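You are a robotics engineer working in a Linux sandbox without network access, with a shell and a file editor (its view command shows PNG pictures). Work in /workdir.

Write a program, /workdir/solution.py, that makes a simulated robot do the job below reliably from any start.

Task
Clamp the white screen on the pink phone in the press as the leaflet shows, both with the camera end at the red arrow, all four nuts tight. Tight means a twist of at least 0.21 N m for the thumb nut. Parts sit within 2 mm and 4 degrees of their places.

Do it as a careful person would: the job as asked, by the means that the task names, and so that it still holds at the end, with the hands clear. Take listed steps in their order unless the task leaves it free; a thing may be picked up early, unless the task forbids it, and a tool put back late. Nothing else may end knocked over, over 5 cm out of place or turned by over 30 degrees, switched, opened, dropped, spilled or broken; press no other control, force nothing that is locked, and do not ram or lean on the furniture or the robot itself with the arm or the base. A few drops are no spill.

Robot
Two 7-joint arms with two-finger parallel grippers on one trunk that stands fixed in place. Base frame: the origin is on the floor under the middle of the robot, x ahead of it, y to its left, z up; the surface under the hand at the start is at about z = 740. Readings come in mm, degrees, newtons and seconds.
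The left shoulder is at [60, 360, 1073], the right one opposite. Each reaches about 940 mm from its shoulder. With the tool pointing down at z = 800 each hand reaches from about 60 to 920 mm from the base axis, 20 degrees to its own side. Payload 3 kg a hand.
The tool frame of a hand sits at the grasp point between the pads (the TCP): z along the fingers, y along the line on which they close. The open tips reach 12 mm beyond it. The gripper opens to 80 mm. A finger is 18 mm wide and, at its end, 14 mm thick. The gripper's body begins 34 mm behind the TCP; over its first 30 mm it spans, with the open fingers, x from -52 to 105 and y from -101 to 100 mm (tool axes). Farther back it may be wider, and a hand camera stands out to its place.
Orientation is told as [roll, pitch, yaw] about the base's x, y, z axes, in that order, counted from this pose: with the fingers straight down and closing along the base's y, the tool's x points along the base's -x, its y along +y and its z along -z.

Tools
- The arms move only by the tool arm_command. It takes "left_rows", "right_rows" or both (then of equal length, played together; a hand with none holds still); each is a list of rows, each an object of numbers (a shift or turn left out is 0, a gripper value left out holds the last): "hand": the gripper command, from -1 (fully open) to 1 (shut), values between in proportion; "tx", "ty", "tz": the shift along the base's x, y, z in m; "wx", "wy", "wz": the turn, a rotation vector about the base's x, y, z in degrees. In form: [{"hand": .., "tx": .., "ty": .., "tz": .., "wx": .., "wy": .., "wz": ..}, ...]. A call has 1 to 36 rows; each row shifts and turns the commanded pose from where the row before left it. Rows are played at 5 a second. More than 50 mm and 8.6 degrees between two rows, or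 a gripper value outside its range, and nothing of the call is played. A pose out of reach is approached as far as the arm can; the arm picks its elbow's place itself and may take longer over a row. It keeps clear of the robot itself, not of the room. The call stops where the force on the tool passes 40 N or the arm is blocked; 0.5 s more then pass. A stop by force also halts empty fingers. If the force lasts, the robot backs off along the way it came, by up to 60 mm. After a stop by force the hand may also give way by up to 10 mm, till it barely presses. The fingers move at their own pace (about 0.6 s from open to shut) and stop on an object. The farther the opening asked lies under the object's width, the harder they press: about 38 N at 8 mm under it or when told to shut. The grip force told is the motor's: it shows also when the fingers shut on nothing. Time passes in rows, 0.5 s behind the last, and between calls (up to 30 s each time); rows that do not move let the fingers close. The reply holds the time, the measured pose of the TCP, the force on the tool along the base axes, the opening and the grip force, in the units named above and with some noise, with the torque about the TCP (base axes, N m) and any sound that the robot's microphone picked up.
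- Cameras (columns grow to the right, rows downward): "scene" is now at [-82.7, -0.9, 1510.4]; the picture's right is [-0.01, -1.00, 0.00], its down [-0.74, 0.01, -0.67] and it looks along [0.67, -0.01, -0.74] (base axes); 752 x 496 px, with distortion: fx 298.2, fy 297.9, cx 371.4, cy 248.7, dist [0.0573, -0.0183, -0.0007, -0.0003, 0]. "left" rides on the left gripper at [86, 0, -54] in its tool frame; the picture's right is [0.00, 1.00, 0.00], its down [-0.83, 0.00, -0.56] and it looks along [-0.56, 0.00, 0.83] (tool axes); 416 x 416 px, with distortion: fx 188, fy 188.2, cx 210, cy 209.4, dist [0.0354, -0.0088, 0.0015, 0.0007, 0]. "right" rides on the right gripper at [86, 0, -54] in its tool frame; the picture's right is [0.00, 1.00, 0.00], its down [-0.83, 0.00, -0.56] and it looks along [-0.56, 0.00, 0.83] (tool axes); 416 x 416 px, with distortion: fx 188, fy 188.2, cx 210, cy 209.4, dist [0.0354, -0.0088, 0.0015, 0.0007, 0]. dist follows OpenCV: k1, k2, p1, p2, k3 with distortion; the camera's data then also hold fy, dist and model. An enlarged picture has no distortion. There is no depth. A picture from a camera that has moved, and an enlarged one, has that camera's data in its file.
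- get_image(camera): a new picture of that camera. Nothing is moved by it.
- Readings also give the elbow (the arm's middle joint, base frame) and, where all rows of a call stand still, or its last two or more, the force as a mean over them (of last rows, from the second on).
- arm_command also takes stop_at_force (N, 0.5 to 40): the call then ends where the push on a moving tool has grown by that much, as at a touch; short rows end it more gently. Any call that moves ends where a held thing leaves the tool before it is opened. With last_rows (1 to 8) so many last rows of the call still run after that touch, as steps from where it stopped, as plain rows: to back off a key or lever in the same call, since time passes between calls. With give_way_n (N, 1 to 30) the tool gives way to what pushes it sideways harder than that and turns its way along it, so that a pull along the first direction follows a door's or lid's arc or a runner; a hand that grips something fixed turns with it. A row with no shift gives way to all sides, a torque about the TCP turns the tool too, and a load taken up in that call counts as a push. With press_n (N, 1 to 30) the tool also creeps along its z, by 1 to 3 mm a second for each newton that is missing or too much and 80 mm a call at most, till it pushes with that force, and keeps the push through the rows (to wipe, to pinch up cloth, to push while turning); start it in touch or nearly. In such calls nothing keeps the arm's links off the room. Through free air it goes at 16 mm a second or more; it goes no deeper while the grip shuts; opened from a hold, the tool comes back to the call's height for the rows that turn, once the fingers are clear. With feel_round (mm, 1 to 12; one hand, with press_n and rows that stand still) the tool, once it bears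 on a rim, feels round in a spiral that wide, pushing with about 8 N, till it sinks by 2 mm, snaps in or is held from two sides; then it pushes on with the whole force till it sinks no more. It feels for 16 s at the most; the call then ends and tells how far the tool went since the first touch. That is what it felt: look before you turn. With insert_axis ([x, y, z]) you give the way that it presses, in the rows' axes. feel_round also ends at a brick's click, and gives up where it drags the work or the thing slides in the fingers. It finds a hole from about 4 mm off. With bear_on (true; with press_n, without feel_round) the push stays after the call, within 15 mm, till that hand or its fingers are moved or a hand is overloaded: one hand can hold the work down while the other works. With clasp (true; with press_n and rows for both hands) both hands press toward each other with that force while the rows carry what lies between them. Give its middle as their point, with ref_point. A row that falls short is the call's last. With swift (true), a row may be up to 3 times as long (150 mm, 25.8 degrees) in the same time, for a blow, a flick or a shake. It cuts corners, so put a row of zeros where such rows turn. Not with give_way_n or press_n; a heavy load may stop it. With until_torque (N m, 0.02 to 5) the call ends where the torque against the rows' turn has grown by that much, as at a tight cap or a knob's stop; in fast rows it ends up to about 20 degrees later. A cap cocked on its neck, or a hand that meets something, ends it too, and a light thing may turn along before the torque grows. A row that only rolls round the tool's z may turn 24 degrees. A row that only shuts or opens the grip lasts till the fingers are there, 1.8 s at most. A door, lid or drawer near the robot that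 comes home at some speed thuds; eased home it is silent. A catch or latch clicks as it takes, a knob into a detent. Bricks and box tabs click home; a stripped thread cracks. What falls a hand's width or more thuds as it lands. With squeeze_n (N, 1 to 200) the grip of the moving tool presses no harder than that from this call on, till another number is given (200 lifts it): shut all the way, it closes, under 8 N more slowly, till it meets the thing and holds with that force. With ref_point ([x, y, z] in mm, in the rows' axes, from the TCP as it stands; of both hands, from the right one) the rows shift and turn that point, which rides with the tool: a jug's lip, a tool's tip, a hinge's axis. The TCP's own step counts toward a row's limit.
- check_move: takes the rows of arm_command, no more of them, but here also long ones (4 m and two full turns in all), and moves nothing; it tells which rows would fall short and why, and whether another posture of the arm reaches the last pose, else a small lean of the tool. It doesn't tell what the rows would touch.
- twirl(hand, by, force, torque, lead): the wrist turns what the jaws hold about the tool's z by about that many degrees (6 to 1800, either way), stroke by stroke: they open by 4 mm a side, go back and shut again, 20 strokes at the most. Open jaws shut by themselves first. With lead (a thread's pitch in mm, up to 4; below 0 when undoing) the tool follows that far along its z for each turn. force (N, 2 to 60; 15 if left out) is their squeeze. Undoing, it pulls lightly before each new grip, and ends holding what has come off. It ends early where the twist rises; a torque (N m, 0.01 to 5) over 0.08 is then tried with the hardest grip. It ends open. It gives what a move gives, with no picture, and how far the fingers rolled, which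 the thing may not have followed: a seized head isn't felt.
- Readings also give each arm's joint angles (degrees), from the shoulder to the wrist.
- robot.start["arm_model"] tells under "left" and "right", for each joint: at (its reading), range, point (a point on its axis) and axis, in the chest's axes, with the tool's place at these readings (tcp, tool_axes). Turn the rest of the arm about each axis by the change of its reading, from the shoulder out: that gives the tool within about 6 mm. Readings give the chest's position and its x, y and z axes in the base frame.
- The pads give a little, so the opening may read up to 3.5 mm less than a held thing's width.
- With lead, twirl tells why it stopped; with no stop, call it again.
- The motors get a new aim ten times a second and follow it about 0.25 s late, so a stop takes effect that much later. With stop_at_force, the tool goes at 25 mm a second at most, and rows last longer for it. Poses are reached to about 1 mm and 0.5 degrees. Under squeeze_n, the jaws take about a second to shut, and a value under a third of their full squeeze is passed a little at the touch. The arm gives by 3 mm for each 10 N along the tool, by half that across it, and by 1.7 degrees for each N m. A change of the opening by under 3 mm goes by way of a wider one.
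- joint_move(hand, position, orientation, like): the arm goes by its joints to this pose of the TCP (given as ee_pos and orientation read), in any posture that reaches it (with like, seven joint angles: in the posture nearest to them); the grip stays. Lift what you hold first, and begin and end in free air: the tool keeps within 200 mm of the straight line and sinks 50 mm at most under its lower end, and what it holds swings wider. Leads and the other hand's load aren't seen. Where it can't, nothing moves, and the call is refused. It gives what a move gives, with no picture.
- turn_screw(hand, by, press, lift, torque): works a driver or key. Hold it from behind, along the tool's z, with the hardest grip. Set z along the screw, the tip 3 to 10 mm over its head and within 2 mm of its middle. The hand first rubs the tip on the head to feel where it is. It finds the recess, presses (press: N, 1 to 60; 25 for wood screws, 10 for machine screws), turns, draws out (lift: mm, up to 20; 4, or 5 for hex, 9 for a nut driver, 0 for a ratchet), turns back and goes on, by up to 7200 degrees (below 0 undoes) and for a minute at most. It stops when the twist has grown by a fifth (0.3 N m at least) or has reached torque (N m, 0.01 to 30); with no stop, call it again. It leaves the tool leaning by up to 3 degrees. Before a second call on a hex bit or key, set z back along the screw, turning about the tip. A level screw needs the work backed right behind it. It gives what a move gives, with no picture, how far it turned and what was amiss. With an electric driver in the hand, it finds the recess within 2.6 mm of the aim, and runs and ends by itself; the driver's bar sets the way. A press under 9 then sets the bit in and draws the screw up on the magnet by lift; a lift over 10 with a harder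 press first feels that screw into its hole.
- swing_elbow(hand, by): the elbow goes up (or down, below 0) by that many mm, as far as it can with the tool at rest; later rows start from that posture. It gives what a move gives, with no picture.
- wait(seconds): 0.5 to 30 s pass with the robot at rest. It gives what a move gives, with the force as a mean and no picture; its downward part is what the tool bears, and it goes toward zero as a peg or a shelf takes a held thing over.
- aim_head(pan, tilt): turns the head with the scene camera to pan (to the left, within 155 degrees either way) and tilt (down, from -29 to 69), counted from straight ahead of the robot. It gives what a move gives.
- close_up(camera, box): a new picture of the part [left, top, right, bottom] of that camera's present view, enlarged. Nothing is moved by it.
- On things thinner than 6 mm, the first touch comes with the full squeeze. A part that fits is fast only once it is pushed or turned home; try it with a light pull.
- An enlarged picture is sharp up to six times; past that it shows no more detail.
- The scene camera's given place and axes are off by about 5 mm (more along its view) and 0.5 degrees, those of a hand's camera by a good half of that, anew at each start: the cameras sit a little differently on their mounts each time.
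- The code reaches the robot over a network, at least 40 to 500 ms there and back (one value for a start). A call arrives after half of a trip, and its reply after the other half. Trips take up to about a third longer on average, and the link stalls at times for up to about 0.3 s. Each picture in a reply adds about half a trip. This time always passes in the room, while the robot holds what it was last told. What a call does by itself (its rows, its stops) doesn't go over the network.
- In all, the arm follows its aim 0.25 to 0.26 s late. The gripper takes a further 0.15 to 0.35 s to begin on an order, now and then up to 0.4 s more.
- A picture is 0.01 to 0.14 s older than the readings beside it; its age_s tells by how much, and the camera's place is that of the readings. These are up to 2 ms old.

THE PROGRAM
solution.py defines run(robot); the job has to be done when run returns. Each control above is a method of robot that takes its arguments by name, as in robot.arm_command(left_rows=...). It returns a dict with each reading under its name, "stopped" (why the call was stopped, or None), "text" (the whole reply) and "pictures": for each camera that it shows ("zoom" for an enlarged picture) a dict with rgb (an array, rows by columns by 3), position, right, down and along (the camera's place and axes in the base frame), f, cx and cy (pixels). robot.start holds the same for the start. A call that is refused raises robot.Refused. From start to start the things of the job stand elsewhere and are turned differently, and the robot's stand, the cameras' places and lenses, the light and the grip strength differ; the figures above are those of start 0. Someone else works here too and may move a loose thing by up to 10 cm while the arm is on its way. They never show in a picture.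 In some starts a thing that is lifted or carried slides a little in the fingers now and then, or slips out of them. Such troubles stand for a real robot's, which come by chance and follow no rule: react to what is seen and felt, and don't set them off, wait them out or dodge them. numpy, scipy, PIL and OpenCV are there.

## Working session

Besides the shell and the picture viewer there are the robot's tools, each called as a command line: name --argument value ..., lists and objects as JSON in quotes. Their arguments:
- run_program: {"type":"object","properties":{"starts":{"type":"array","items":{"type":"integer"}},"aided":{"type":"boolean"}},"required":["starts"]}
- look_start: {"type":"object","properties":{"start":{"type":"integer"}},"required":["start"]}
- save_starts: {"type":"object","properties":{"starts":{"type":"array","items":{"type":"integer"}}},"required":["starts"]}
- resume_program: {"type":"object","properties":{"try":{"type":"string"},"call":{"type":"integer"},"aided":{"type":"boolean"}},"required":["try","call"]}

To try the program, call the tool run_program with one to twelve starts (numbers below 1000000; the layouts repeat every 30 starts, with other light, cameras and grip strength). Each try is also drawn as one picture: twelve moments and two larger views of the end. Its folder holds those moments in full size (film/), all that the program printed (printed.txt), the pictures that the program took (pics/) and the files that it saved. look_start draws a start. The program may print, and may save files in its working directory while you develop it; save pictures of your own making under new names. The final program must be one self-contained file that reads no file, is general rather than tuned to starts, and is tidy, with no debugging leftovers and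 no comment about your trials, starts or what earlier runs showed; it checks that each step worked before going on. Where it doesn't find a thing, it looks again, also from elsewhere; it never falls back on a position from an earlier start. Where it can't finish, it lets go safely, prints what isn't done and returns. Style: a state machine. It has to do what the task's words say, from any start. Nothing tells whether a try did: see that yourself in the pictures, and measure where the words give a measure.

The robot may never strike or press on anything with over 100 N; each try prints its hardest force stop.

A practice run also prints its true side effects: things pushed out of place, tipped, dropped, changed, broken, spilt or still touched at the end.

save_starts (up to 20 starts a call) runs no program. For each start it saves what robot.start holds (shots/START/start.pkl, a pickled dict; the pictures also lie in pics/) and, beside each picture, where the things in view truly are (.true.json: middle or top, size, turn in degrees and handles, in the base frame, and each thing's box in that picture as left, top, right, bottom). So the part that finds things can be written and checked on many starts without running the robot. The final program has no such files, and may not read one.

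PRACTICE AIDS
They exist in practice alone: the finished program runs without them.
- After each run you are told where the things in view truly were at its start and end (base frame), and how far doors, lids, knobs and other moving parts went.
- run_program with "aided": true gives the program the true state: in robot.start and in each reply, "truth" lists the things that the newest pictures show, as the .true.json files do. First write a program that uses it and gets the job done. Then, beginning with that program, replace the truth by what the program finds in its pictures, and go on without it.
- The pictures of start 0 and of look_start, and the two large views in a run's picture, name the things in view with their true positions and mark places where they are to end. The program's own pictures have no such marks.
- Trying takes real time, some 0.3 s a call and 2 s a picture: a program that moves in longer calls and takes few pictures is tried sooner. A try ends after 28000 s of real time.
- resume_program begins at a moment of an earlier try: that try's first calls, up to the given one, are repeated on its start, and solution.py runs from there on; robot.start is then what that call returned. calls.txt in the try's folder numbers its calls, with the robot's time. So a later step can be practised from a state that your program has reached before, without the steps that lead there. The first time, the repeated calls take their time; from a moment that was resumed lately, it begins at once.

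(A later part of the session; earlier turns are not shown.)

run_program --starts '[10,11,12,13]'

```text
start 10: the program ran to its end; ended at 1994 s after 1092 calls; force stops 0; side effects: none; picture: runs/025_start10/film.png
truly, at the start (base frame, mm): corner stop middle [474.0, -26.0, 755.0], turned -23.0 degrees; corner stop middle [549.0, 63.0, 755.0], turned -127.0 degrees; corner stop middle [493.0, 67.0, 755.0], turned 65.0 degrees; corner stop middle [482.0, -87.0, 755.0], turned -171.0 degrees; black rubber pad middle [522.0, 187.0, 757.0], turned -92.0 degrees; pink phone body middle [622.0, 184.0, 759.0], turned -92.0 degrees; white phone screen middle [722.0, 181.0, 756.0], turned -92.0 degrees; red rubber pad middle [509.0, -220.0, 757.0], turned -90.0 degrees; pressure plate middle [604.0, -219.0, 760.0], turned -90.0 degrees; clamp bar middle [679.0, -219.0, 760.0], turned -90.0 degrees; clamp bar middle [734.0, -218.0, 760.0], turned -90.0 degrees; thumb nut middle [607.0, 61.0, 747.0], turned -109.0 degrees; thumb nut middle [580.0, -40.0, 747.0], turned 106.0 degrees; thumb nut middle [537.0, -105.0, 747.0], turned -15.0 degrees; thumb nut middle [610.0, -108.0, 747.0], turned 110.0 degrees; press parts board middle [609.0, -219.0, 747.0], turned -90.0 degrees
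truly, at the end (base frame, mm): corner stop middle [755.0, 51.0, 764.0], turned 0.0 degrees; corner stop middle [756.0, -77.0, 764.0], turned -89.0 degrees; corner stop middle [692.0, 50.0, 764.0], turned 91.0 degrees; corner stop middle [693.0, -78.0, 764.0], turned 179.0 degrees; black rubber pad middle [724.0, -13.0, 756.0], turned -89.0 degrees; pink phone body middle [724.0, -13.0, 763.0], turned -90.0 degrees; white phone screen middle [724.0, -14.0, 768.0], turned -89.0 degrees; red rubber pad middle [724.0, -13.0, 772.0], turned -89.0 degrees; pressure plate middle [724.0, -14.0, 779.0], turned -89.0 degrees; clamp bar middle [724.0, 17.0, 790.0], turned 0.0 degrees; clamp bar middle [724.0, -43.0, 790.0], turned 0.0 degrees; thumb nut middle [772.0, 17.0, 802.0], turned -128.0 degrees; thumb nut middle [676.0, 16.0, 802.0], turned 41.0 degrees; thumb nut middle [676.0, -44.0, 802.0], turned -141.0 degrees; thumb nut middle [772.0, -43.0, 802.0], turned 26.0 degrees; orange staff t-shirt middle [737.0, -487.0, 765.0]

start 11: the program ran to its end; ended at 1482 s after 591 calls; force stops 0; side effects: none; picture: runs/025_start11/film.png
truly, at the start (base frame, mm): corner stop middle [395.0, -55.0, 755.0], turned -93.0 degrees; corner stop middle [411.0, -133.0, 755.0], turned 95.0 degrees; corner stop middle [481.0, -21.0, 755.0], turned 171.0 degrees; corner stop middle [434.0, -188.0, 755.0], turned 107.0 degrees; black rubber pad middle [420.0, 86.0, 757.0], turned -91.0 degrees; pink phone body middle [520.0, 85.0, 759.0], turned -91.0 degrees; white phone screen middle [620.0, 84.0, 756.0], turned -91.0 degrees; red rubber pad middle [474.0, -331.0, 757.0], turned -88.0 degrees; pressure plate middle [569.0, -328.0, 760.0],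 turned -88.0 degrees; clamp bar middle [644.0, -325.0, 760.0], turned -88.0 degrees; clamp bar middle [699.0, -324.0, 760.0], turned -88.0 degrees; thumb nut middle [442.0, -63.0, 747.0], turned -1.0 degrees; thumb nut middle [496.0, -72.0, 747.0], turned -134.0 degrees; thumb nut middle [386.0, -221.0, 747.0], turned 95.0 degrees; thumb nut middle [506.0, -210.0, 747.0], turned 149.0 degrees; phone parts board middle [520.0, 85.0, 747.0], turned -91.0 degrees
truly, at the end (base frame, mm): corner stop middle [645.0, -183.0, 764.0], turned -89.0 degrees; corner stop middle [644.0, -55.0, 764.0], turned 0.0 degrees; corner stop middle [582.0, -55.0, 764.0], turned 91.0 degrees; corner stop middle [583.0, -183.0, 764.0], turned 179.0 degrees; black rubber pad middle [614.0, -119.0, 756.0], turned -90.0 degrees; pink phone body middle [613.0, -119.0, 763.0], turned -90.0 degrees; white phone screen middle [614.0, -120.0, 768.0], turned -90.0 degrees; red rubber pad middle [614.0, -119.0, 772.0], turned 90.0 degrees; pressure plate middle [613.0, -120.0, 779.0], turned 90.0 degrees; clamp bar middle [613.0, -149.0, 790.0], turned 0.0 degrees; clamp bar middle [613.0, -89.0, 790.0], turned -1.0 degrees; thumb nut middle [661.0, -89.0, 802.0], turned -153.0 degrees; thumb nut middle [565.0, -89.0, 802.0], turned -129.0 degrees; thumb nut middle [565.0, -149.0, 802.0], turned 24.0 degrees; thumb nut middle [445.0, -198.0, 747.0], turned 147.0 degrees; press parts board middle [574.0, -327.0, 747.0], turned -88.0 degrees

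start 12: the program ran to its end; ended at 4554 s after 3321 calls; force stops 0; side effects: none; picture: runs/025_start12/film.png
truly, at the start (base frame, mm): corner stop middle [588.0, 52.0, 755.0], turned 84.0 degrees; corner stop middle [483.0, -113.0, 755.0], turned 71.0 degrees; corner stop middle [541.0, 20.0, 755.0], turned 140.0 degrees; corner stop middle [456.0, -27.0, 755.0], turned 120.0 degrees; black rubber pad middle [562.0, 191.0, 757.0], turned -93.0 degrees; pink phone body middle [662.0, 186.0, 759.0], turned -93.0 degrees; white phone screen middle [762.0, 180.0, 756.0], turned -93.0 degrees; red rubber pad middle [525.0, -225.0, 757.0], turned -95.0 degrees; pressure plate middle [620.0, -233.0, 760.0], turned -95.0 degrees; clamp bar middle [695.0, -240.0, 760.0], turned -95.0 degrees; clamp bar middle [749.0, -245.0, 760.0], turned -95.0 degrees; thumb nut middle [517.0, -50.0, 747.0], turned 92.0 degrees; thumb nut middle [613.0, -3.0, 747.0], turned -4.0 degrees; thumb nut middle [617.0, -55.0, 747.0], turned 162.0 degrees; thumb nut middle [566.0, -72.0, 747.0], turned -99.0 degrees; phone parts board middle [662.0, 186.0, 747.0], turned -93.0 degrees
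truly, at the end (base frame, mm): corner stop middle [746.0, 44.0, 764.0], turned 0.0 degrees; corner stop middle [684.0, 44.0, 764.0], turned 90.0 degrees; corner stop middle [745.0, -84.0, 764.0], turned -91.0 degrees; corner stop middle [683.0, -83.0, 764.0], turned 179.0 degrees; black rubber pad middle [714.0, -20.0, 756.0], turned -90.0 degrees; pink phone body middle [714.0, -20.0, 763.0], turned -90.0 degrees; white phone screen middle [715.0, -20.0, 768.0], turned -90.0 degrees; red rubber pad middle [715.0, -20.0, 772.0], turned -90.0 degrees; pressure plate middle [714.0, -20.0, 779.0], turned -91.0 degrees; clamp bar middle [715.0, 10.0, 790.0], turned -1.0 degrees; clamp bar middle [713.0, -50.0, 790.0], turned -1.0 degrees; thumb nut middle [666.0, 11.0, 802.0], turned -66.0 degrees; thumb nut middle [762.0, 10.0, 802.0], turned -57.0 degrees; thumb nut middle [762.0, -50.0, 802.0], turned 126.0 degrees; thumb nut middle [666.0, -49.0, 802.0], turned -148.0 degrees; orange staff t-shirt middle [737.0, -487.0, 765.0]

start 13: the program ran to its end; ended at 1296 s after 584 calls; force stops 0; side effects: none; picture: runs/025_start13/film.png
truly, at the start (base frame, mm): corner stop middle [370.0, 56.0, 755.0], turned -70.0 degrees; corner stop middle [716.0, 114.0, 755.0], turned 115.0 degrees; corner stop middle [507.0, -60.0, 755.0], turned -125.0 degrees; corner stop middle [489.0, 9.0, 755.0], turned 137.0 degrees; black rubber pad middle [443.0, 247.0, 757.0], turned -89.0 degrees; pink phone body middle [543.0, 248.0, 759.0], turned -89.0 degrees; white phone screen middle [643.0, 250.0, 756.0], turned -89.0 degrees; red rubber pad middle [440.0, -185.0, 757.0], turned -96.0 degrees; pressure plate middle [534.0, -195.0, 760.0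], turned -96.0 degrees; clamp bar middle [609.0, -202.0, 760.0], turned -96.0 degrees; clamp bar middle [664.0, -208.0, 760.0], turned -96.0 degrees; thumb nut middle [425.0, 130.0, 747.0], turned 142.0 degrees; thumb nut middle [493.0, 74.0, 747.0], turned -102.0 degrees; thumb nut middle [424.0, 30.0, 747.0], turned 144.0 degrees; thumb nut middle [428.0, -73.0, 747.0], turned 170.0 degrees; phone parts board middle [543.0, 248.0, 747.0], turned -89.0 degrees
truly, at the end (base frame, mm): corner stop middle [646.0, -35.0, 764.0], turned -90.0 degrees; corner stop middle [646.0, 93.0, 764.0], turned 0.0 degrees; corner stop middle [584.0, 94.0, 764.0], turned 90.0 degrees; corner stop middle [583.0, -34.0, 764.0], turned 179.0 degrees; black rubber pad middle [615.0, 29.0, 756.0], turned -90.0 degrees; pink phone body middle [615.0, 29.0, 763.0], turned -91.0 degrees; white phone screen middle [615.0, 29.0, 768.0], turned -91.0 degrees; red rubber pad middle [615.0, 30.0, 772.0], turned -91.0 degrees; pressure plate middle [614.0, 29.0, 779.0], turned -90.0 degrees; clamp bar middle [615.0, 59.0, 790.0], turned 180.0 degrees; clamp bar middle [614.0, -1.0, 790.0], turned 180.0 degrees; thumb nut middle [567.0, 0.0, 802.0], turned 22.0 degrees; thumb nut middle [567.0, 60.0, 802.0], turned -69.0 degrees; thumb nut middle [663.0, 59.0, 802.0], turned 21.0 degrees; thumb nut middle [663.0, -1.0, 802.0], turned 49.0 degrees; orange staff t-shirt middle [637.0, -437.0, 765.0]
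```

```bash
cd /workdir; for s in 10 11 12 13; do echo "=== $s"; grep -E '^(Setback|Not|The|setb|Trace|  File|[A-Za-z]*Error|calib|# (nut|twists|look_for|found))' runs/025_start$s/printed.txt | cut -c1-150 | head -70; done
```

```text
=== 10
calib right [ 4.6  -0.87  1.47 -0.15 -0.14 -0.1   0.59  3.92 -1.5   0.04] [715.03 -19.93 753.36] -89.94 529 0.124
calib left [ 0.71 -1.73 -2.66 -0.17  0.11  0.25 -2.28  1.19  1.69 -0.17] [714.92 -20.21 753.14] -90.16 521 0.158
Setback in CHECK_SEAT: the clamp bar does not sit right
# look_for clamp bar [714.   9. 789.]  
# found clamp bar [714.8  10.7 782.2] yaw 0.4 tilt 1.8 q0.82
# nut [ 0.1 -1.6  0.9] yaw 9.5 tilt 0.0 q0.88
# nut [-0.8 -0.   0.8] yaw -13.5 tilt 0.0 q0.86
# nut [-0.4  0.6  0.6] yaw -2.7 tilt 0.0 q0.65
Setback in GRASP: the fingers met something beside the thumb nut
# look_for thumb nut [607.  62. 746.]  
# found thumb nut [604.9  59.  742.5] yaw -18.0 tilt 20.5 q0.90
# nut [-0.3  0.7  0.5] yaw -13.7 tilt 0.0 q0.75
# twists [0.16, 0.15, 0.17, 0.19, 0.17, 0.29, 0.31, 0.28, 0.2, 0.24, 0.2, 0.19, 0.16, 0.21, 0.1, 0.11, 0.11, 0.06, 0.14, 0.04]  
# twists [0.33, 0.37, 0.31]  
# nut [-0.7  0.2  0.2] yaw 4.4 tilt 0.0 q0.74
# twists [0.12, 0.17, 0.15, 0.19, 0.2, 0.28, 0.26, 0.32, 0.23, 0.23, 0.21, 0.19, 0.23, 0.21, 0.16, 0.16, 0.15, 0.09, 0.12, 0.08]  
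# twists [0.37, 0.32, 0.21, 0.29, 0.25, 0.15, 0.21, 0.12, 0.0, 0.12, 0.09, 0.02, 0.05, 0.01, 0.04, -0.12, -0.05, -0.11, -0.09, -0.17]  
# twists [0.39, 0.26, 0.32, 0.25, 0.17, 0.22, 0.19, 0.22, 0.2, 0.0, -0.01, 0.08, 0.03, 0.08, -0.08, -0.02, -0.01, -0.06, -0.04, -0.04]  
# twists []  
# twists [0.25, 0.38, 0.31, 0.17, 0.18, 0.25, 0.14, 0.12, 0.24, 0.09, 0.12, 0.13, 0.08, -0.01, -0.03, 0.02, 0.0, 0.03, -0.1, -0.11]  
# twists [0.21, 0.28, 0.18, 0.33, 0.23, 0.32, 0.23, 0.1, 0.14, 0.07, 0.08, 0.14, 0.07, -0.01, -0.05, 0.0, 0.02, -0.05, -0.14, -0.08]  
# twists [0.32, 0.28, 0.38, 0.18, 0.14, 0.18, 0.24, 0.2, 0.18, 0.2, 0.18, 0.15, 0.08, 0.07, 0.1, 0.01, 0.01, -0.02, 0.0, -0.11]  
# twists [0.37, 0.37, 0.3]  
# nut [-0.7 -0.5  0.6] yaw -2.7 tilt 0.0 q0.91
# twists [0.12, 0.09, -0.02, 0.03, -0.05, 0.0, 0.0, -0.05, -0.07, -0.06, -0.09, 0.1, 0.11, 0.13, 0.21, 0.24, 0.27, 0.31, 0.35, 0.3]  
# nut [-0.9  0.1  0.3] yaw 7.4 tilt 0.0 q0.75
# twists []  
# twists [0.05, 0.04, 0.08, 0.07, 0.07, -0.01, 0.05, 0.06, 0.05, 0.07, 0.08, 0.08, 0.08, 0.09, 0.04, 0.02, 0.03, 0.08, 0.09, 0.08]  
# twists []  
# twists []  
# twists []  
# twists []  
# twists []  
# twists []  
Setback in TIGHTEN: a nut does not get tight
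# twists [0.06, 0.19, 0.15, 0.15, 0.22, 0.2, 0.25, 0.38, 0.32, 0.26, 0.23, 0.23, 0.21, 0.21, 0.19, 0.16, 0.07, 0.11, 0.05, 0.03]  
# twists [0.19, 0.15, 0.08, 0.1, 0.17, 0.07, 0.07, 0.06, 0.06, 0.05, 0.01, -0.11, -0.07, -0.18, -0.11, -0.11, 0.14, 0.29, 0.25, 0.26]  
# twists [0.21, 0.28, 0.22, 0.1, 0.21, 0.17, 0.17, 0.09, 0.11, 0.09, 0.04, 0.07, -0.01, -0.13, -0.15, -0.14, -0.13, 0.1, 0.26, 0.23]  
# twists [0.21, 0.1, 0.11, 0.2, 0.15, 0.2, 0.11, 0.07, 0.13, -0.04, -0.18, 0.02, 0.01, 0.02, -0.16, -0.16, -0.22, 0.21, 0.22, 0.23]  
# twists [0.19, 0.26, 0.24, 0.21, 0.19, 0.03, 0.1, 0.05, -0.02, 0.06, -0.04, 0.04, 0.0, -0.06, -0.03, -0.17, -0.1, 0.02, 0.39, 0.33]  
# twists [0.21, 0.26, 0.12, 0.19, 0.15, 0.21, 0.18, 0.09, 0.18, 0.02, -0.01, -0.06, -0.05, -0.01, -0.07, -0.04, -0.1, -0.21, 0.24, 0.35]  
# twists [0.22, 0.28, 0.3, 0.21, 0.3, 0.22, 0.2, 0.16, 0.13, 0.07, 0.11, 0.07, 0.02, 0.06, 0.1, 0.05, -0.1, 0.0, -0.17, -0.07]  
# twists [0.38, 0.26, 0.2, 0.24, 0.24, 0.17, 0.24, 0.26, 0.17, 0.14, 0.09, 0.13, 0.02, -0.01, 0.04, 0.01, -0.1, -0.04, -0.03, -0.05]  
Setback in TIGHTEN: a nut does not get tight
# twists []  
# twists [0.31, 0.27, 0.22, 0.28, 0.16, 0.21, 0.18, 0.2, 0.17, 0.15, 0.14, 0.08, -0.02, 0.02, 0.06, 0.03, 0.01, -0.06, -0.02, -0.09]  
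# twists [0.24, 0.17, 0.15, 0.22, 0.14, 0.21, 0.2, 0.2, 0.17, 0.04, 0.13, 0.02, 0.02, 0.07, 0.0, -0.03, -0.02, -0.04, -0.08, -0.2]  
# twists [0.31, 0.23, 0.26, 0.19, 0.17, 0.27, 0.18, 0.03, 0.15, 0.07, 0.08, 0.08, 0.04, 0.03, 0.0, 0.01, -0.01, -0.12, -0.12, -0.05]  
# twists [0.32, 0.36, 0.21, 0.29, 0.25, 0.17, 0.22, 0.19, 0.12, 0.21, 0.09, 0.01, 0.1, 0.02, -0.01, -0.03, -0.06, 0.0, -0.02, -0.11]  
# twists [0.36, 0.33, 0.19, 0.32]  
# nut [-0.5 -0.1  0.6] yaw -5.3 tilt 0.0 q0.82
The screen is clamped and all four nuts are tight.
setbacks 4
=== 11
calib right [ 1.18  1.75  3.81  0.01  0.38 -0.29  3.43  1.63 -2.22  0.5 ] [ 615.09 -119.89  754.09] -89.52 519 0.169
calib left [ 1.09 -1.29  1.37 -0.25  0.11 -0.14  0.34  1.2  -1.65  0.27] [ 615.05 -120.03  753.29] -89.94 530 0.139
Setback in CHECK_SEAT: the corner stop does not sit right
# look_for corner stop [ 645. -184.  765.]  
# found corner stop [ 648.8 -182.7  749. ] yaw 173.7 tilt 9.2 q0.77
Setback in APPROACH: the corner stop is not where it was
# look_for corner stop [ 647. -184.  765.]  
# found corner stop [ 648.3 -182.2  748.5] yaw 175.2 tilt 8.0 q0.81
Setback in APPROACH: the corner stop is no longer where it was
# look_for corner stop [ 645. -182.  763.]  
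# found corner stop [ 644.5 -183.   747.7] yaw 176.0 tilt 0.0 q0.65
Setback in GRASP: the right hand was stopped on its way up (stopped in row 11 (right hand): the held thing left the tool; the commanded pose is now th
# look_for red pad [ 474. -331.  828.]  
# found red pad [ 476.7 -330.6  754.7] yaw -86.9 tilt 0.0 q0.94
Setback in APPROACH: the thumb nut is no longer where it was
# look_for thumb nut [ 506. -209.  747.]  
# found thumb nut [ 447.  -199.7  741.3] yaw 13.8 tilt 18.0 q0.89
# nut [ 0.4 -1.3  0.8] yaw 10.7 tilt 0.0 q0.67
# nut [0.2 0.  1.2] yaw -12.8 tilt 0.0 q0.44
Setback in RUN_NUT_DOWN: a nut does not run down its post
# look_for thumb nut [663. -90. 810.]  
# found thumb nut [661.4 -89.8 795.6] yaw -67.1 tilt 4.2 q0.79
# nut [0.7 0.  1.1] yaw 14.3 tilt 0.0 q0.59
# nut [-0.3 -0.3  0.3] yaw 5.8 tilt 0.0 q0.79
Setback in APPROACH: the thumb nut is not where it was
# look_for thumb nut [ 443. -196.  744.]  
# found thumb nut [ 449.1 -195.6  744.4] yaw 33.8 tilt 25.9 q0.90
Setback in APPROACH: the thumb nut is no longer where it was
# look_for thumb nut [ 445. -197.  749.]  
# found thumb nut [ 448.4 -200.   743.5] yaw -17.4 tilt 23.0 q0.88
Setback in APPROACH: the thumb nut is not where it was
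# look_for thumb nut [ 446. -198.  750.]  
# found thumb nut [ 446.7 -200.9  743.3] yaw 3.1 tilt 23.1 q0.93
Setback in APPROACH: the thumb nut is no longer where it was
# look_for thumb nut [ 444. -198.  747.]  
# found thumb nut [ 448.9 -196.2  744. ] yaw -3.9 tilt 24.2 q0.95
Setback in APPROACH: the thumb nut is not where it was
# look_for thumb nut [ 446. -198.  750.]  
# found thumb nut [ 447.2 -200.6  742.4] yaw 4.7 tilt 23.1 q0.94
Setback in APPROACH: the thumb nut is no longer where it was
# look_for thumb nut [ 445. -199.  751.]  
# found thumb nut [ 448.6 -195.6  744.2] yaw 4.8 tilt 25.7 q0.89
Setback in APPROACH: the thumb nut is not where it was
# look_for thumb nut [ 446. -197.  750.]  
# found thumb nut [ 446.2 -202.   743.6] yaw -33.4 tilt 25.7 q0.91
Setback in APPROACH: the thumb nut is not where it was
# look_for thumb nut [ 445. -199.  750.]  
# found thumb nut [ 448.7 -195.7  744.5] yaw -1.8 tilt 26.4 q0.90
Setback in APPROACH: the thumb nut is not where it was
Not done: 1 x thumb nut not fitted, 4 x thumb nut not tight
setbacks 15
=== 12
calib right [ 1.93  0.9  -1.22  0.17 -0.27 -0.35 -0.21  0.78  1.68  0.17] [715.   -19.96 754.  ] -89.85 514 0.171
calib left [-1.03 -3.72 -0.27  0.12  0.14  0.3  -3.53 -0.36 -1.96 -0.24] [715.01 -20.06 753.64] -90.21 529 0.159
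Setback in GRASP: the left hand was stopped on its way up (stopped in row 13 (left hand): the held thing left the tool; the commanded pose is now the 
# look_for black pad [563. 191. 850.]  
# found black pad [562.7 190.6 753.8] yaw 87.2 tilt 0.0 q0.93
Setback in GRASP: the right hand was stopped on its way up (stopped in row 12 (right hand): the held thing left the tool; the commanded pose is now th
# look_for clamp bar [ 748. -245.  845.]  
# found clamp bar [ 752.3 -244.7  752. ] yaw -86.9 tilt 5.9 q0.85
# nut [ 0.2 -1.3  0.3] yaw -8.8 tilt 0.0 q0.91
# nut [ 0.2 -1.3  0.3] yaw -14.6 tilt 0.0 q0.79
# nut [-0.3  0.9  0.6] yaw 9.0 tilt 0.0 q0.84
# nut [0.2 0.2 0.8] yaw 8.3 tilt 0.0 q0.79
# twists [0.29, 0.24, 0.21, 0.33, 0.36, 0.21, 0.26, 0.13, 0.25, 0.16, 0.13, 0.13, 0.1, 0.12, 0.12, 0.12, 0.03, 0.01, -0.05, -0.04]  
# twists [0.25, 0.08, 0.19, 0.17, 0.08, -0.03, 0.07, 0.06, 0.03, -0.08, -0.02, -0.09, -0.09, -0.14, -0.1, -0.11, 0.14, 0.25, 0.24, 0.26]  
# twists [0.13, 0.21, 0.19, 0.19, 0.17, 0.05, 0.01, -0.07, 0.03, 0.03, 0.0, 0.02, -0.02, -0.04, -0.1, -0.07, 0.02, 0.29, 0.25, 0.3]  
# twists [0.18, 0.22, 0.11, 0.11, 0.08, 0.08, 0.08, 0.03, -0.06, -0.02, -0.09, 0.02, -0.1, -0.07, -0.06, -0.16, -0.11, 0.19, 0.28, 0.27]  
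# twists [0.33, 0.3, 0.24, 0.28, 0.16, 0.19, 0.19, 0.19, 0.17, 0.07, 0.02, 0.12, -0.06, 0.03, 0.04, 0.0, -0.08, -0.05, -0.01, -0.08]  
# twists [0.27, 0.22, 0.17, 0.12, 0.19, 0.1, 0.01, 0.14, -0.03, 0.07, -0.01, -0.09, -0.08, -0.13, -0.12, -0.08, -0.16, -0.14, 0.17, 0.27]  
# twists [0.26, 0.2, 0.2, 0.27, 0.14, 0.18, 0.05, 0.0, 0.1, 0.06, -0.09, 0.04, -0.11, -0.02, -0.03, -0.05, -0.15, -0.13, 0.05, 0.32]  
# twists [0.28, 0.16, 0.23, 0.2, 0.13, 0.06, 0.15, 0.09, 0.07, 0.03, -0.01, -0.12, 0.0, -0.12, -0.02, -0.07, -0.13, 0.0, 0.26, 0.27]  
Setback in TIGHTEN: a nut does not get tight
# twists [0.2, 0.22, 0.22, 0.13, 0.17, 0.19, 0.1, 0.13, 0.11, 0.08, -0.01, -0.01, 0.02, -0.05, -0.08, -0.08, -0.09, -0.09, 0.24, 0.28]  
# twists [0.26, 0.19, 0.06, 0.18, 0.11, 0.13, 0.16, 0.1, 0.06, 0.08, 0.03, 0.02, 0.02, -0.1, -0.07, -0.08, -0.14, -0.14, 0.07, 0.29]  
# twists [0.23, 0.18, 0.25, 0.2, 0.16, 0.2, 0.15, 0.07, 0.04, 0.13, 0.05, 0.04, 0.05, -0.04, -0.01, -0.02, -0.08, -0.06, -0.16, 0.25]  
# twists [0.18, 0.2, 0.26, 0.15, 0.1, 0.19, 0.1, 0.12, 0.13, 0.07, 0.05, 0.07, 0.02, -0.07, -0.08, -0.04, -0.06, -0.09, 0.04, 0.22]  
# twists [0.27, 0.21, 0.25, 0.17, 0.21, 0.1, 0.17, 0.14, 0.11, 0.03, -0.02, 0.09, 0.0, -0.05, -0.09, -0.04, -0.1, -0.11, 0.05, 0.35]  
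# twists [0.27, 0.26, 0.28, 0.15, 0.15, 0.18, 0.17, 0.14, 0.09, 0.07, 0.11, 0.07, 0.03, 0.06, 0.0, -0.02, -0.16, -0.15, -0.08, 0.12]  
# twists [0.2, 0.17, 0.22, 0.23, 0.23, 0.2, 0.17, 0.07, 0.11, 0.11, 0.07, 0.04, 0.04, 0.06, -0.04, -0.09, -0.04, -0.04, -0.12, 0.0]  
# twists [0.3, 0.15, 0.25, 0.27, 0.14, 0.16, 0.09, 0.09, 0.01, 0.03, 0.11, 0.04, -0.03, 0.04, -0.05, -0.08, -0.07, -0.09, -0.1, 0.12]  
Setback in TIGHTEN: a nut does not get tight
# twists [0.28, 0.23, 0.3, 0.26, 0.19, 0.18, 0.11, 0.17, 0.11, 0.08, 0.03, 0.08, 0.02, -0.05, 0.01, -0.05, -0.12, -0.11, -0.12, -0.19]  
# twists [0.3, 0.29, 0.22, 0.22, 0.26, 0.2, 0.23, 0.21, 0.15, 0.11, 0.14, 0.04, 0.05, 0.01, 0.01, -0.02, 0.0, 0.0, -0.03, -0.11]  
# twists [0.23, 0.27, 0.22, 0.08, 0.21, 0.23, 0.17, 0.16, 0.08, 0.12, 0.02, 0.02, -0.05, 0.07, -0.06, -0.14, -0.1, -0.04, -0.13, -0.07]  
# twists [0.28, 0.22, 0.3, 0.19, 0.16, 0.24, 0.13, 0.13, 0.07, 0.05, 0.02, 0.16, -0.02, 0.06, 0.03, 0.0, -0.08, -0.07, -0.15, -0.1]  
# twists [0.29, 0.1, 0.25, 0.23, 0.18, 0.23, 0.18, 0.17, 0.13, 0.02, 0.03, 0.07, -0.02, 0.03, 0.04, -0.04, -0.04, -0.14, -0.14, -0.08]  
# twists [0.32, 0.3, 0.23, 0.17, 0.15, 0.15, 0.23, 0.17, 0.1, 0.1, 0.12, 0.01, -0.05, 0.0, -0.02, 0.02, -0.05, -0.06, -0.15, -0.13]  
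# twists [0.26, 0.16, 0.26, 0.19, 0.23, 0.12, 0.18, 0.15, 0.12, 0.11, 0.04, 0.04, -0.06, 0.0, 0.05, 0.0, -0.06, -0.05, -0.05, -0.08]  
# twists [0.31, 0.23, 0.2, 0.18, 0.23, 0.19, 0.17, 0.21, 0.13, 0.09, 0.09, 0.01, 0.02, 0.05, 0.02, -0.04, -0.01, -0.04, -0.1, -0.11]  
Setback in TIGHTEN: a nut does not get tight
# twists [0.33, 0.29, 0.27, 0.26, 0.18, 0.25, 0.23, 0.16, 0.16, 0.06, 0.02, 0.08, 0.05, 0.06, -0.05, -0.06, 0.02, -0.01, -0.05, -0.09]  
# twists [0.33, 0.22, 0.28, 0.2, 0.3, 0.2, 0.13, 0.23, 0.18, 0.14, 0.15, 0.09, 0.01, 0.04, 0.03, -0.01, -0.05, 0.04, -0.08, -0.12]  
# twists [0.25, 0.23, 0.18, 0.2, 0.24, 0.18, 0.14, 0.21, 0.17, 0.08, 0.16, 0.1, -0.03, 0.11, -0.01, 0.06, -0.01, -0.02, -0.01, -0.14]  
# twists [0.33, 0.28, 0.19, 0.19, 0.25, 0.2, 0.2, 0.2, 0.14, 0.08, 0.15, 0.05, 0.06, -0.02, 0.02, 0.0, -0.05, -0.04, -0.02, -0.06]  
# twists [0.29, 0.27, 0.33, 0.34, 0.18, 0.21, 0.25, 0.18, 0.14, 0.18, 0.05, 0.12, 0.12, 0.06, 0.0, 0.06, -0.06, -0.08, -0.02, -0.07]  
# twists [0.29, 0.27, 0.31, 0.19, 0.11, 0.21, 0.23, 0.2, 0.13, 0.09, 0.14, 0.07, 0.06, 0.05, 0.05, 0.0, 0.03, 0.02, 0.02, -0.09]  
# twists [0.28, 0.28, 0.26, 0.24, 0.21, 0.19, 0.15, 0.14, 0.1, 0.09, 0.02, 0.11, 0.05, 0.08, 0.01, 0.02, -0.04, -0.07, -0.07, -0.1]  
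# twists [0.35, 0.3, 0.28, 0.19, 0.1, 0.19, 0.12, 0.19, 0.17, 0.14, 0.01, 0.07, 0.08, 0.07, 0.01, -0.05, -0.11, -0.09, -0.08, -0.06]  
Setback in TIGHTEN: a nut does not get tight
# twists [0.42, 0.25, 0.25, 0.21, 0.21, 0.14, 0.2, 0.2, 0.14, 0.15, 0.16, 0.1, 0.09, 0.07, 0.03, 0.05, -0.05, -0.03, -0.05, -0.08]  
# twists [0.39, 0.21, 0.28, 0.25, 0.19, 0.18, 0.22, 0.18, 0.09, 0.09, 0.13, 0.11, 0.06, 0.03, -0.02, -0.02, -0.03, -0.05, -0.04, -0.11]  
# twists [0.42, 0.34, 0.3]  
# nut [-0.7 -0.2  0.6] yaw -10.7 tilt 0.0 q0.77
# twists [0.2, 0.12, 0.23, 0.3, 0.2, 0.22, 0.26, 0.25, 0.22, 0.16, 0.11, 0.23, 0.13, 0.2, 0.12, 0.07, 0.01, -0.04, 0.06, -0.04]  
# twists [0.33, 0.26, 0.27, 0.2, 0.22, 0.12, 0.19, 0.16, 0.15, 0.2, 0.13, 0.01, 0.11, 0.07, 0.03, 0.06, -0.01, 0.0, -0.1, -0.08]  
# twists [0.3, 0.31, 0.27, 0.23, 0.2, 0.15, 0.13, 0.13, 0.17, 0.13, 0.14, 0.11, 0.14, 0.05, 0.03, 0.05, -0.03, 0.02, -0.06, -0.07]  
# twists [0.27, 0.27, 0.24, 0.21, 0.23, 0.19, 0.19, 0.18, 0.13, 0.16, 0.09, 0.13, 0.11, 0.1, -0.01, 0.01, 0.03, -0.07, -0.05, -0.08]  
# twists [0.36, 0.29, 0.25, 0.18, 0.17, 0.29, 0.18, 0.2, 0.21, 0.07, 0.16, 0.17, 0.09, 0.08, -0.01, 0.05, -0.08, -0.06, -0.14, -0.04]  
# twists [0.29, 0.26, 0.33, 0.2, 0.25, 0.29, 0.09, 0.21, 0.13, 0.12, 0.18, 0.09, -0.03, 0.0, 0.06, 0.02, 0.03, 0.02, -0.03, -0.08]  
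# twists [0.34, 0.38, 0.38]  
# nut [-0.3 -0.4  1.2] yaw 6.0 tilt 0.0 q0.78
# twists [0.08, 0.06, 0.11, 0.12, 0.06, 0.04, 0.06, -0.01, -0.09, 0.0, -0.09, -0.04, -0.06, -0.08, -0.08, 0.14, 0.22, 0.31, 0.21, 0.27]  
# twists [0.15, 0.14, 0.15, 0.14, 0.18, 0.08, 0.18, 0.16, 0.09, 0.06, 0.01, -0.04, -0.04, -0.05, -0.02, -0.09, -0.16, -0.07, 0.3, 0.25]  
# twists [0.29, 0.17, 0.27, 0.17, 0.08, 0.19, 0.07, 0.18, 0.06, 0.07, 0.02, -0.03, -0.06, -0.02, -0.11, -0.04, -0.21, -0.09, 0.08, 0.19]  
# twists [0.25, 0.26, 0.19, 0.29, 0.2, 0.26, 0.16, 0.13, 0.17, 0.11, 0.1, 0.05, 0.06, -0.03, 0.01, -0.01, -0.05, -0.04, -0.01, -0.13]  
# twists [0.33, 0.28, 0.21, 0.28, 0.19, 0.16, 0.15, 0.19, 0.11, 0.18, 0.16, 0.14, 0.08, 0.03, 0.03, -0.02, -0.01, -0.04, -0.06, -0.11]  
# twists [0.22, 0.25, 0.13, 0.29, 0.2, 0.18, 0.18, 0.11, 0.07, 0.11, 0.01, 0.07, 0.01, -0.01, -0.05, 0.03, -0.17, -0.02, -0.21, -0.03]  
# twists [0.28, 0.17, 0.17, 0.24, 0.21, 0.21, 0.13, 0.15, 0.09, 0.12, 0.07, -0.02, -0.01, 0.0, -0.02, -0.02, -0.03, -0.12, -0.08, -0.09]  
# twists [0.17, 0.23, 0.27, 0.28, 0.26, 0.2, 0.19, 0.18, 0.17, 0.09, 0.04, 0.13, 0.03, 0.03, 0.08, -0.04, -0.02, -0.07, -0.04, -0.18]  
Setback in TIGHTEN: a nut does not get tight
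# twists [0.26, 0.22, 0.26, 0.26, 0.25, 0.11, 0.23, 0.16, 0.07, 0.17, 0.03, 0.03, 0.03, 0.08, -0.07, -0.09, -0.05, -0.05, -0.07, -0.11]  
=== 13
calib right [-0.77 -0.5  -5.77 -0.27 -0.16 -0.04 -2.6  -1.29  4.86 -0.  ] [615.05  29.84 754.9 ] -90.01 573 0.09
calib left [ 2.91  1.02 -3.63 -0.45 -0.16 -0.35  0.09  2.05  4.01  0.28] [614.93  29.73 753.75] -90.19 553 0.1
Setback in GRASP: the right hand was stopped on its way up (stopped in row 9 (right hand): the held thing left the tool; the commanded pose is now the
# look_for clamp bar [ 609. -202.  813.]  
# found clamp bar [ 611.6 -201.9  755.3] yaw 87.2 tilt 0.0 q0.87
# nut [0.1 0.4 1.3] yaw -14.4 tilt 0.0 q0.74
# nut [-0.1  0.2  1.3] yaw 10.4 tilt 0.0 q0.80
# nut [ 0.4 -0.7  0.9] yaw -8.2 tilt 0.0 q0.84
# nut [0.2 0.5 0.3] yaw -0.3 tilt 0.0 q0.69
# twists [0.19, 0.18, 0.33, 0.38, 0.42]  
# nut [-0.  -0.2 -0.2] yaw 1.3 tilt 0.0 q0.75
# twists [0.29, 0.31, 0.35, 0.16, 0.23, 0.23, 0.16, 0.11, 0.14, 0.11, 0.11, 0.11, 0.09, 0.05, -0.11, -0.14, -0.11, -0.16, -0.13, -0.11]  
# twists [0.25, 0.46, 0.35, 0.29, 0.44]  
# nut [-1.1 -0.5  0.5] yaw 5.1 tilt 0.0 q0.92
# twists [0.35, 0.35, 0.51]  
# nut [-0.7  0.  -0.1] yaw 6.7 tilt 0.0 q0.82
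# twists [0.12, 0.2, 0.25, 0.23, 0.28, 0.33, 0.25, 0.12, 0.19, 0.09, 0.05, -0.01, 0.14, -0.02, 0.06, 0.0, -0.05, -0.05, -0.09, 0.0]  
# twists [0.33, 0.35, 0.32]  
# nut [-0.9  0.3  0.3] yaw 6.3 tilt 0.0 q0.85
The screen is clamped and all four nuts are tight.
setbacks 1
```

```bash
cd /workdir
cat dev/tv.py; for s in 10 11 12 13; do grep -E "squeeze_n': 200" runs/025_start$s/printed.txt | tail -3 | cut -c1-170; done; grep -n -B12 -A1 "CHECK_SEAT: the corner" runs/025_start11/printed.txt | cut -c1-190;  grep -n -B16 -A1 "CHECK_SEAT: the clamp" runs/025_start10/printed.txt | cut -c1-190; grep -n -B12 -A1 "GRASP: the fingers met" runs/025_start10/printed.txt | cut -c1-190
```

```text
import sol,geo,re,cv2,numpy as np
from sol import *
def mount(v): return MOUNT*Pose(v[:3],turn(v[3:6]))
def mounts(run):
    M={}
    for l in open(f'/workdir/runs/{run}/printed.txt'):
        m=re.match(r'calib (\w+) \[([^\]]*)\]',l)
        if m: M[m[1]]=mount(np.array(m[2].split(),float))
    return M
def tool(s): return Pose(s['pos'],Rotation.from_euler('xyz',s['ori'],degrees=True).as_matrix()@TOOL_DOWN)
def view(s,M,extra=()):
    if s['hand']=='scene': return View(s['pic'])
    t=tool(s); return View(s['pic'],t*M[s['hand']],[so.at(t) for so in fingers(round(s['width'] or 80))+PALM]+list(extra))
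def draw(im,v,shape,pose,col=(0,255,0),k=1):
    for so in shape.solids:
        for a,b,_,_ in so.edges:
            p=np.rint(((v.project(pose*np.array([a,b]))+.5)*k-.5)*16).astype(int); cv2.line(im,tuple(p[0]),tuple(p[1]),col,1,cv2.LINE_AA,4)
def dots(im,v,shape,pose,k=1):
    pr=EdgeProbe(v,shape,pose,.5).find(); e=np.abs(pr.found)/pr.scale
    for p,g,x in zip(pr.pixels,pr.good,e):
        cv2.circle(im,tuple(np.rint(((p+.5)*k-.5)*16).astype(int)),16,(0,255,0) if g and x<max(.45,1.2/pr.scale) else (255,0,0),-1,cv2.LINE_AA,4)
def big(s,k=2): return cv2.resize(np.ascontiguousarray(s['pic']['rgb']),None,fx=k,fy=k,interpolation=cv2.INTER_CUBIC)
def ps(p): return f"{p.p.round(1)} yaw {p.yaw:.1f} tilt {p.tilt:.1f}"
   arm_c r {'squeeze_n': 200} 1918.7 [675.6, -44.8, 809.7] [0.2, 0.4, 61.1] F [0.3, -0.5, -0.1] Tz 0.11 w 25.7 23.2 j7 -25.0  
   arm_c r {'squeeze_n': 200} 1948.7 [675.5, -45.4, 809.9] [0.2, 0.7, 61.4] F [0.7, -1.0, 0.3] Tz -0.04 w 25.5 22.9 j7 -25.4  
   arm_c r {'squeeze_n': 200} 1979.1 [675.1, -45.7, 809.3] [0.2, 0.9, 61.7] F [-0.7, -1.0, 1.0] Tz 0.25 w 25.4 22.7 j7 -25.7  
   arm_c r {'squeeze_n': 200} 742.2 [386.1, -220.2, 755.6] [-0.2, 2.6, 50.4] F [-0.1, 0.6, -0.1] Tz 0.0 w 27.5 21.5 j7 -14.1  
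   arm_c r {'squeeze_n': 200} 867.5 [440.6, -62.3, 755.3] [-0.3, 1.6, 133.9] F [-0.4, 0.0, 0.2] Tz -0.04 w 27.6 22.0 j7 -63.9  
   arm_c l {'squeeze_n': 200} 1052.9 [495.9, -73.3, 754.2] [0.0, 0.0, -29.0] F [-0.7, -0.3, -0.7] Tz -0.01 w 26.1 21.9 j7 23.0  
   arm_c l {'squeeze_n': 200} 4466.4 [762.0, 11.2, 809.9] [0.1, 0.0, -82.1] F [-0.1, 0.0, -0.9] Tz 0.2 w 25.6 21.8 j7 -50.3  
   arm_c l {'squeeze_n': 200} 4494.1 [762.1, 10.8, 809.6] [-0.1, 0.0, -82.1] F [-1.8, 0.2, 1.3] Tz 0.07 w 25.7 21.1 j7 -50.4  
   arm_c l {'squeeze_n': 200} 4521.5 [762.3, 10.4, 809.3] [0.0, -0.1, -82.4] F [0.2, -0.1, -0.5] Tz 0.13 w 25.7 20.9 j7 -50.8  
   arm_c l {'squeeze_n': 200} 1234.7 [663.5, 59.0, 809.2] [0.2, 0.0, 0.0] F [-0.2, 0.6, 0.6] Tz 0.06 w 26.5 31.6 j7 30.6  
   arm_c l {'squeeze_n': 200} 1253.3 [566.0, -0.3, 810.7] [0.0, 0.2, -0.2] F [0.0, -1.7, 0.6] Tz 0.01 w 26.6 32.0 j7 40.1  
   arm_c l {'squeeze_n': 200} 1281.5 [566.4, -0.3, 809.8] [0.2, 0.1, -41.2] F [1.3, 3.2, 1.4] Tz -0.14 w 25.3 32.3 j7 4.5  
86-== insert [266s real, 64 cpu]
87-   arm_c r  164.2 [645.1, -185.5, 803.5] [-0.1, -1.9, 90.5] F [-0.8, 0.5, -0.8] Tz 0.04 w 19.3 21.6 j7 -67.7  
88-   arm_c r {'stop_at_force': 7} 166.1 [646.1, -184.1, 788.0] [0.0, -1.9, 90.5] F [-0.5, -0.2, -1.5] Tz 0.02 w 19.3 22.2 j7 -67.2  
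89-   arm_c r {'stop_at_force': 7} 167.1 [645.8, -185.4, 785.2] [-0.2, -2.4, 90.5] F [-0.8, -0.3, 1.1] Tz -0.01 w 19.3 22.0 j7 -67.7  
90-# above [ 0.1 -0.1  8.3] yaw 0.0 tilt 0.4 
91-   arm_c r {'press_n': 8, 'feel_round': 4, 'insert_axis': [0, 0, -1]} 174.6 [645.6, -185.2, 777.5] [-0.6, -3.0, 90.3] F [1.2, 0.6, 0.8] Tz 0.01 w 19.3 22.4 j7 -67.7 row 10 (right hand): i
92-# seated [-0.4 -0.1  0.6] yaw -0.2 tilt 1.1 
93-   arm_c r  176.2 [645.6, -185.2, 777.5] [-0.6, -3.0, 90.3] F [-0.1, 0.5, 0.0] Tz 0.03 w 30.3 0.0 j7 -67.6  
94-== check_seat [288s real, 64 cpu]
95-   arm_c r  179.1 [646.0, -184.7, 862.5] [-0.6, -3.0, 90.3] F [0.6, -0.3, 0.1] Tz 0.01 w 30.3 0.1 j7 -69.3  
96-  [shot 20]
97-# check corner stop [-2.8 -0.4  0. ] yaw 1.3 tilt 0.0 q0.46
98:Setback in CHECK_SEAT: the corner stop does not sit right
99-== recover [292s real, 64 cpu]
388-# held clamp bar [-0.6 -0.3 -0.3] yaw 0.0 tilt 0.3 q0.87
389-  [shot 64]
390-# press [-1.7 -0.2  0. ] yaw -0.2 tilt 0.0 q0.91
391-== insert [754s real, 88 cpu]
392-   arm_c r  537.8 [713.9, 10.8, 845.2] [0.0, 10.2, -180.0] F [1.1, -0.4, -0.5] Tz 0.01 w 19.2 23.0 j7 -133.7  
393-   arm_c r {'stop_at_force': 7} 540.0 [714.7, 13.2, 830.2] [0.0, 10.2, -179.9] F [0.1, 0.5, -1.2] Tz -0.01 w 19.2 22.7 j7 -133.4  
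394-   arm_c r {'stop_at_force': 7} 541.1 [713.5, 11.6, 826.5] [0.0, 10.2, -179.9] F [0.0, 0.3, -0.9] Tz -0.01 w 19.2 22.1 j7 -133.2  
395-# above [-0.1  0.  27. ] yaw 0.2 tilt 0.1 
396-   arm_c r {'stop_at_force': 5} 543.2 [714.4, 11.9, 823.2] [0.0, 9.8, 179.7] F [-0.4, 0.3, 0.2] Tz -0.02 w 19.2 23.5 j7 -133.2 row 7 (right hand): the force on the tool changed by as muc
397-   arm_c r {'press_n': 8, 'feel_round': 3, 'insert_axis': [0, 0, -1]} 549.5 [713.1, 9.6, 799.2] [-0.3, 10.3, -180.0] F [-0.6, -1.1, 0.8] Tz 0.01 w 19.2 23.2 j7 -132.7 row 10 (right hand)
398-# seated [-0.5 -1.9 -0.3] yaw 0.2 tilt 0.2 
399-   arm_c r  551.0 [713.1, 9.6, 799.1] [-0.3, 10.3, -180.0] F [0.0, -0.2, 0.4] Tz -0.05 w 30.6 0.0 j7 -132.7  
400-== check_seat [776s real, 88 cpu]
401-   arm_c r  553.8 [712.7, 9.4, 862.9] [-0.3, 10.3, -180.0] F [-0.2, 0.2, -0.3] Tz 0.0 w 30.6 0.0 j7 -134.0  
402-  [shot 65]
403-# check clamp bar [-1.2 -1.8  0. ] yaw 0.2 tilt 0.0 q0.63
404:Setback in CHECK_SEAT: the clamp bar does not sit right
405-== recover [780s real, 88 cpu]
648-# plan right thumb nut [607.  63. 739.] cost 2.91 wrist 34 lean [ 0. -0.  0.] seat [-30.  48.  41.] rest None
649-== approach [1586s real, 116 cpu]
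650-   arm_c r  992.9 [763.1, -52.1, 862.1] [0.1, -0.1, -27.1] F [0.5, 0.5, 0.4] Tz 0.0 w 36.7 0.0 j7 48.4  
651-   arm_c r  995.2 [607.1, 65.0, 862.9] [0.2, -0.3, 4.1] F [-0.3, 0.0, -0.6] Tz 0.0 w 36.7 0.1 j7 34.5  
652-  [shot 88]
653-# high thumb nut [605.7  61.6 741.8] yaw 13.9 tilt 2.4 q0.67
654-   arm_c r  998.3 [606.6, 60.8, 799.6] [1.1, 2.1, 14.1] F [-0.2, 0.5, -0.6] Tz -0.03 w 36.7 0.2 j7 23.8  
655-   arm_c r {'stop_at_force': 7} 1000.5 [605.7, 60.6, 780.1] [1.1, 2.1, 14.1] F [-0.4, -0.1, -0.2] Tz 0.0 w 36.7 0.1 j7 23.9  
656-  [shot 89]
657-# low thumb nut [607.3  61.6 739.3] yaw 26.4 tilt 0.0 q0.76
658-== grasp [1596s real, 117 cpu]
659-   arm_c r {'stop_at_force': 7} 1003.7 [606.6, 60.9, 758.4] [0.2, 0.3, 24.4] F [0.0, -0.5, 0.2] Tz -0.14 w 36.7 0.0 j7 16.2 row 8 (right hand): the force on the tool changed by as much a
660:Setback in GRASP: the fingers met something beside the thumb nut
661-== recover [1600s real, 117 cpu]
```

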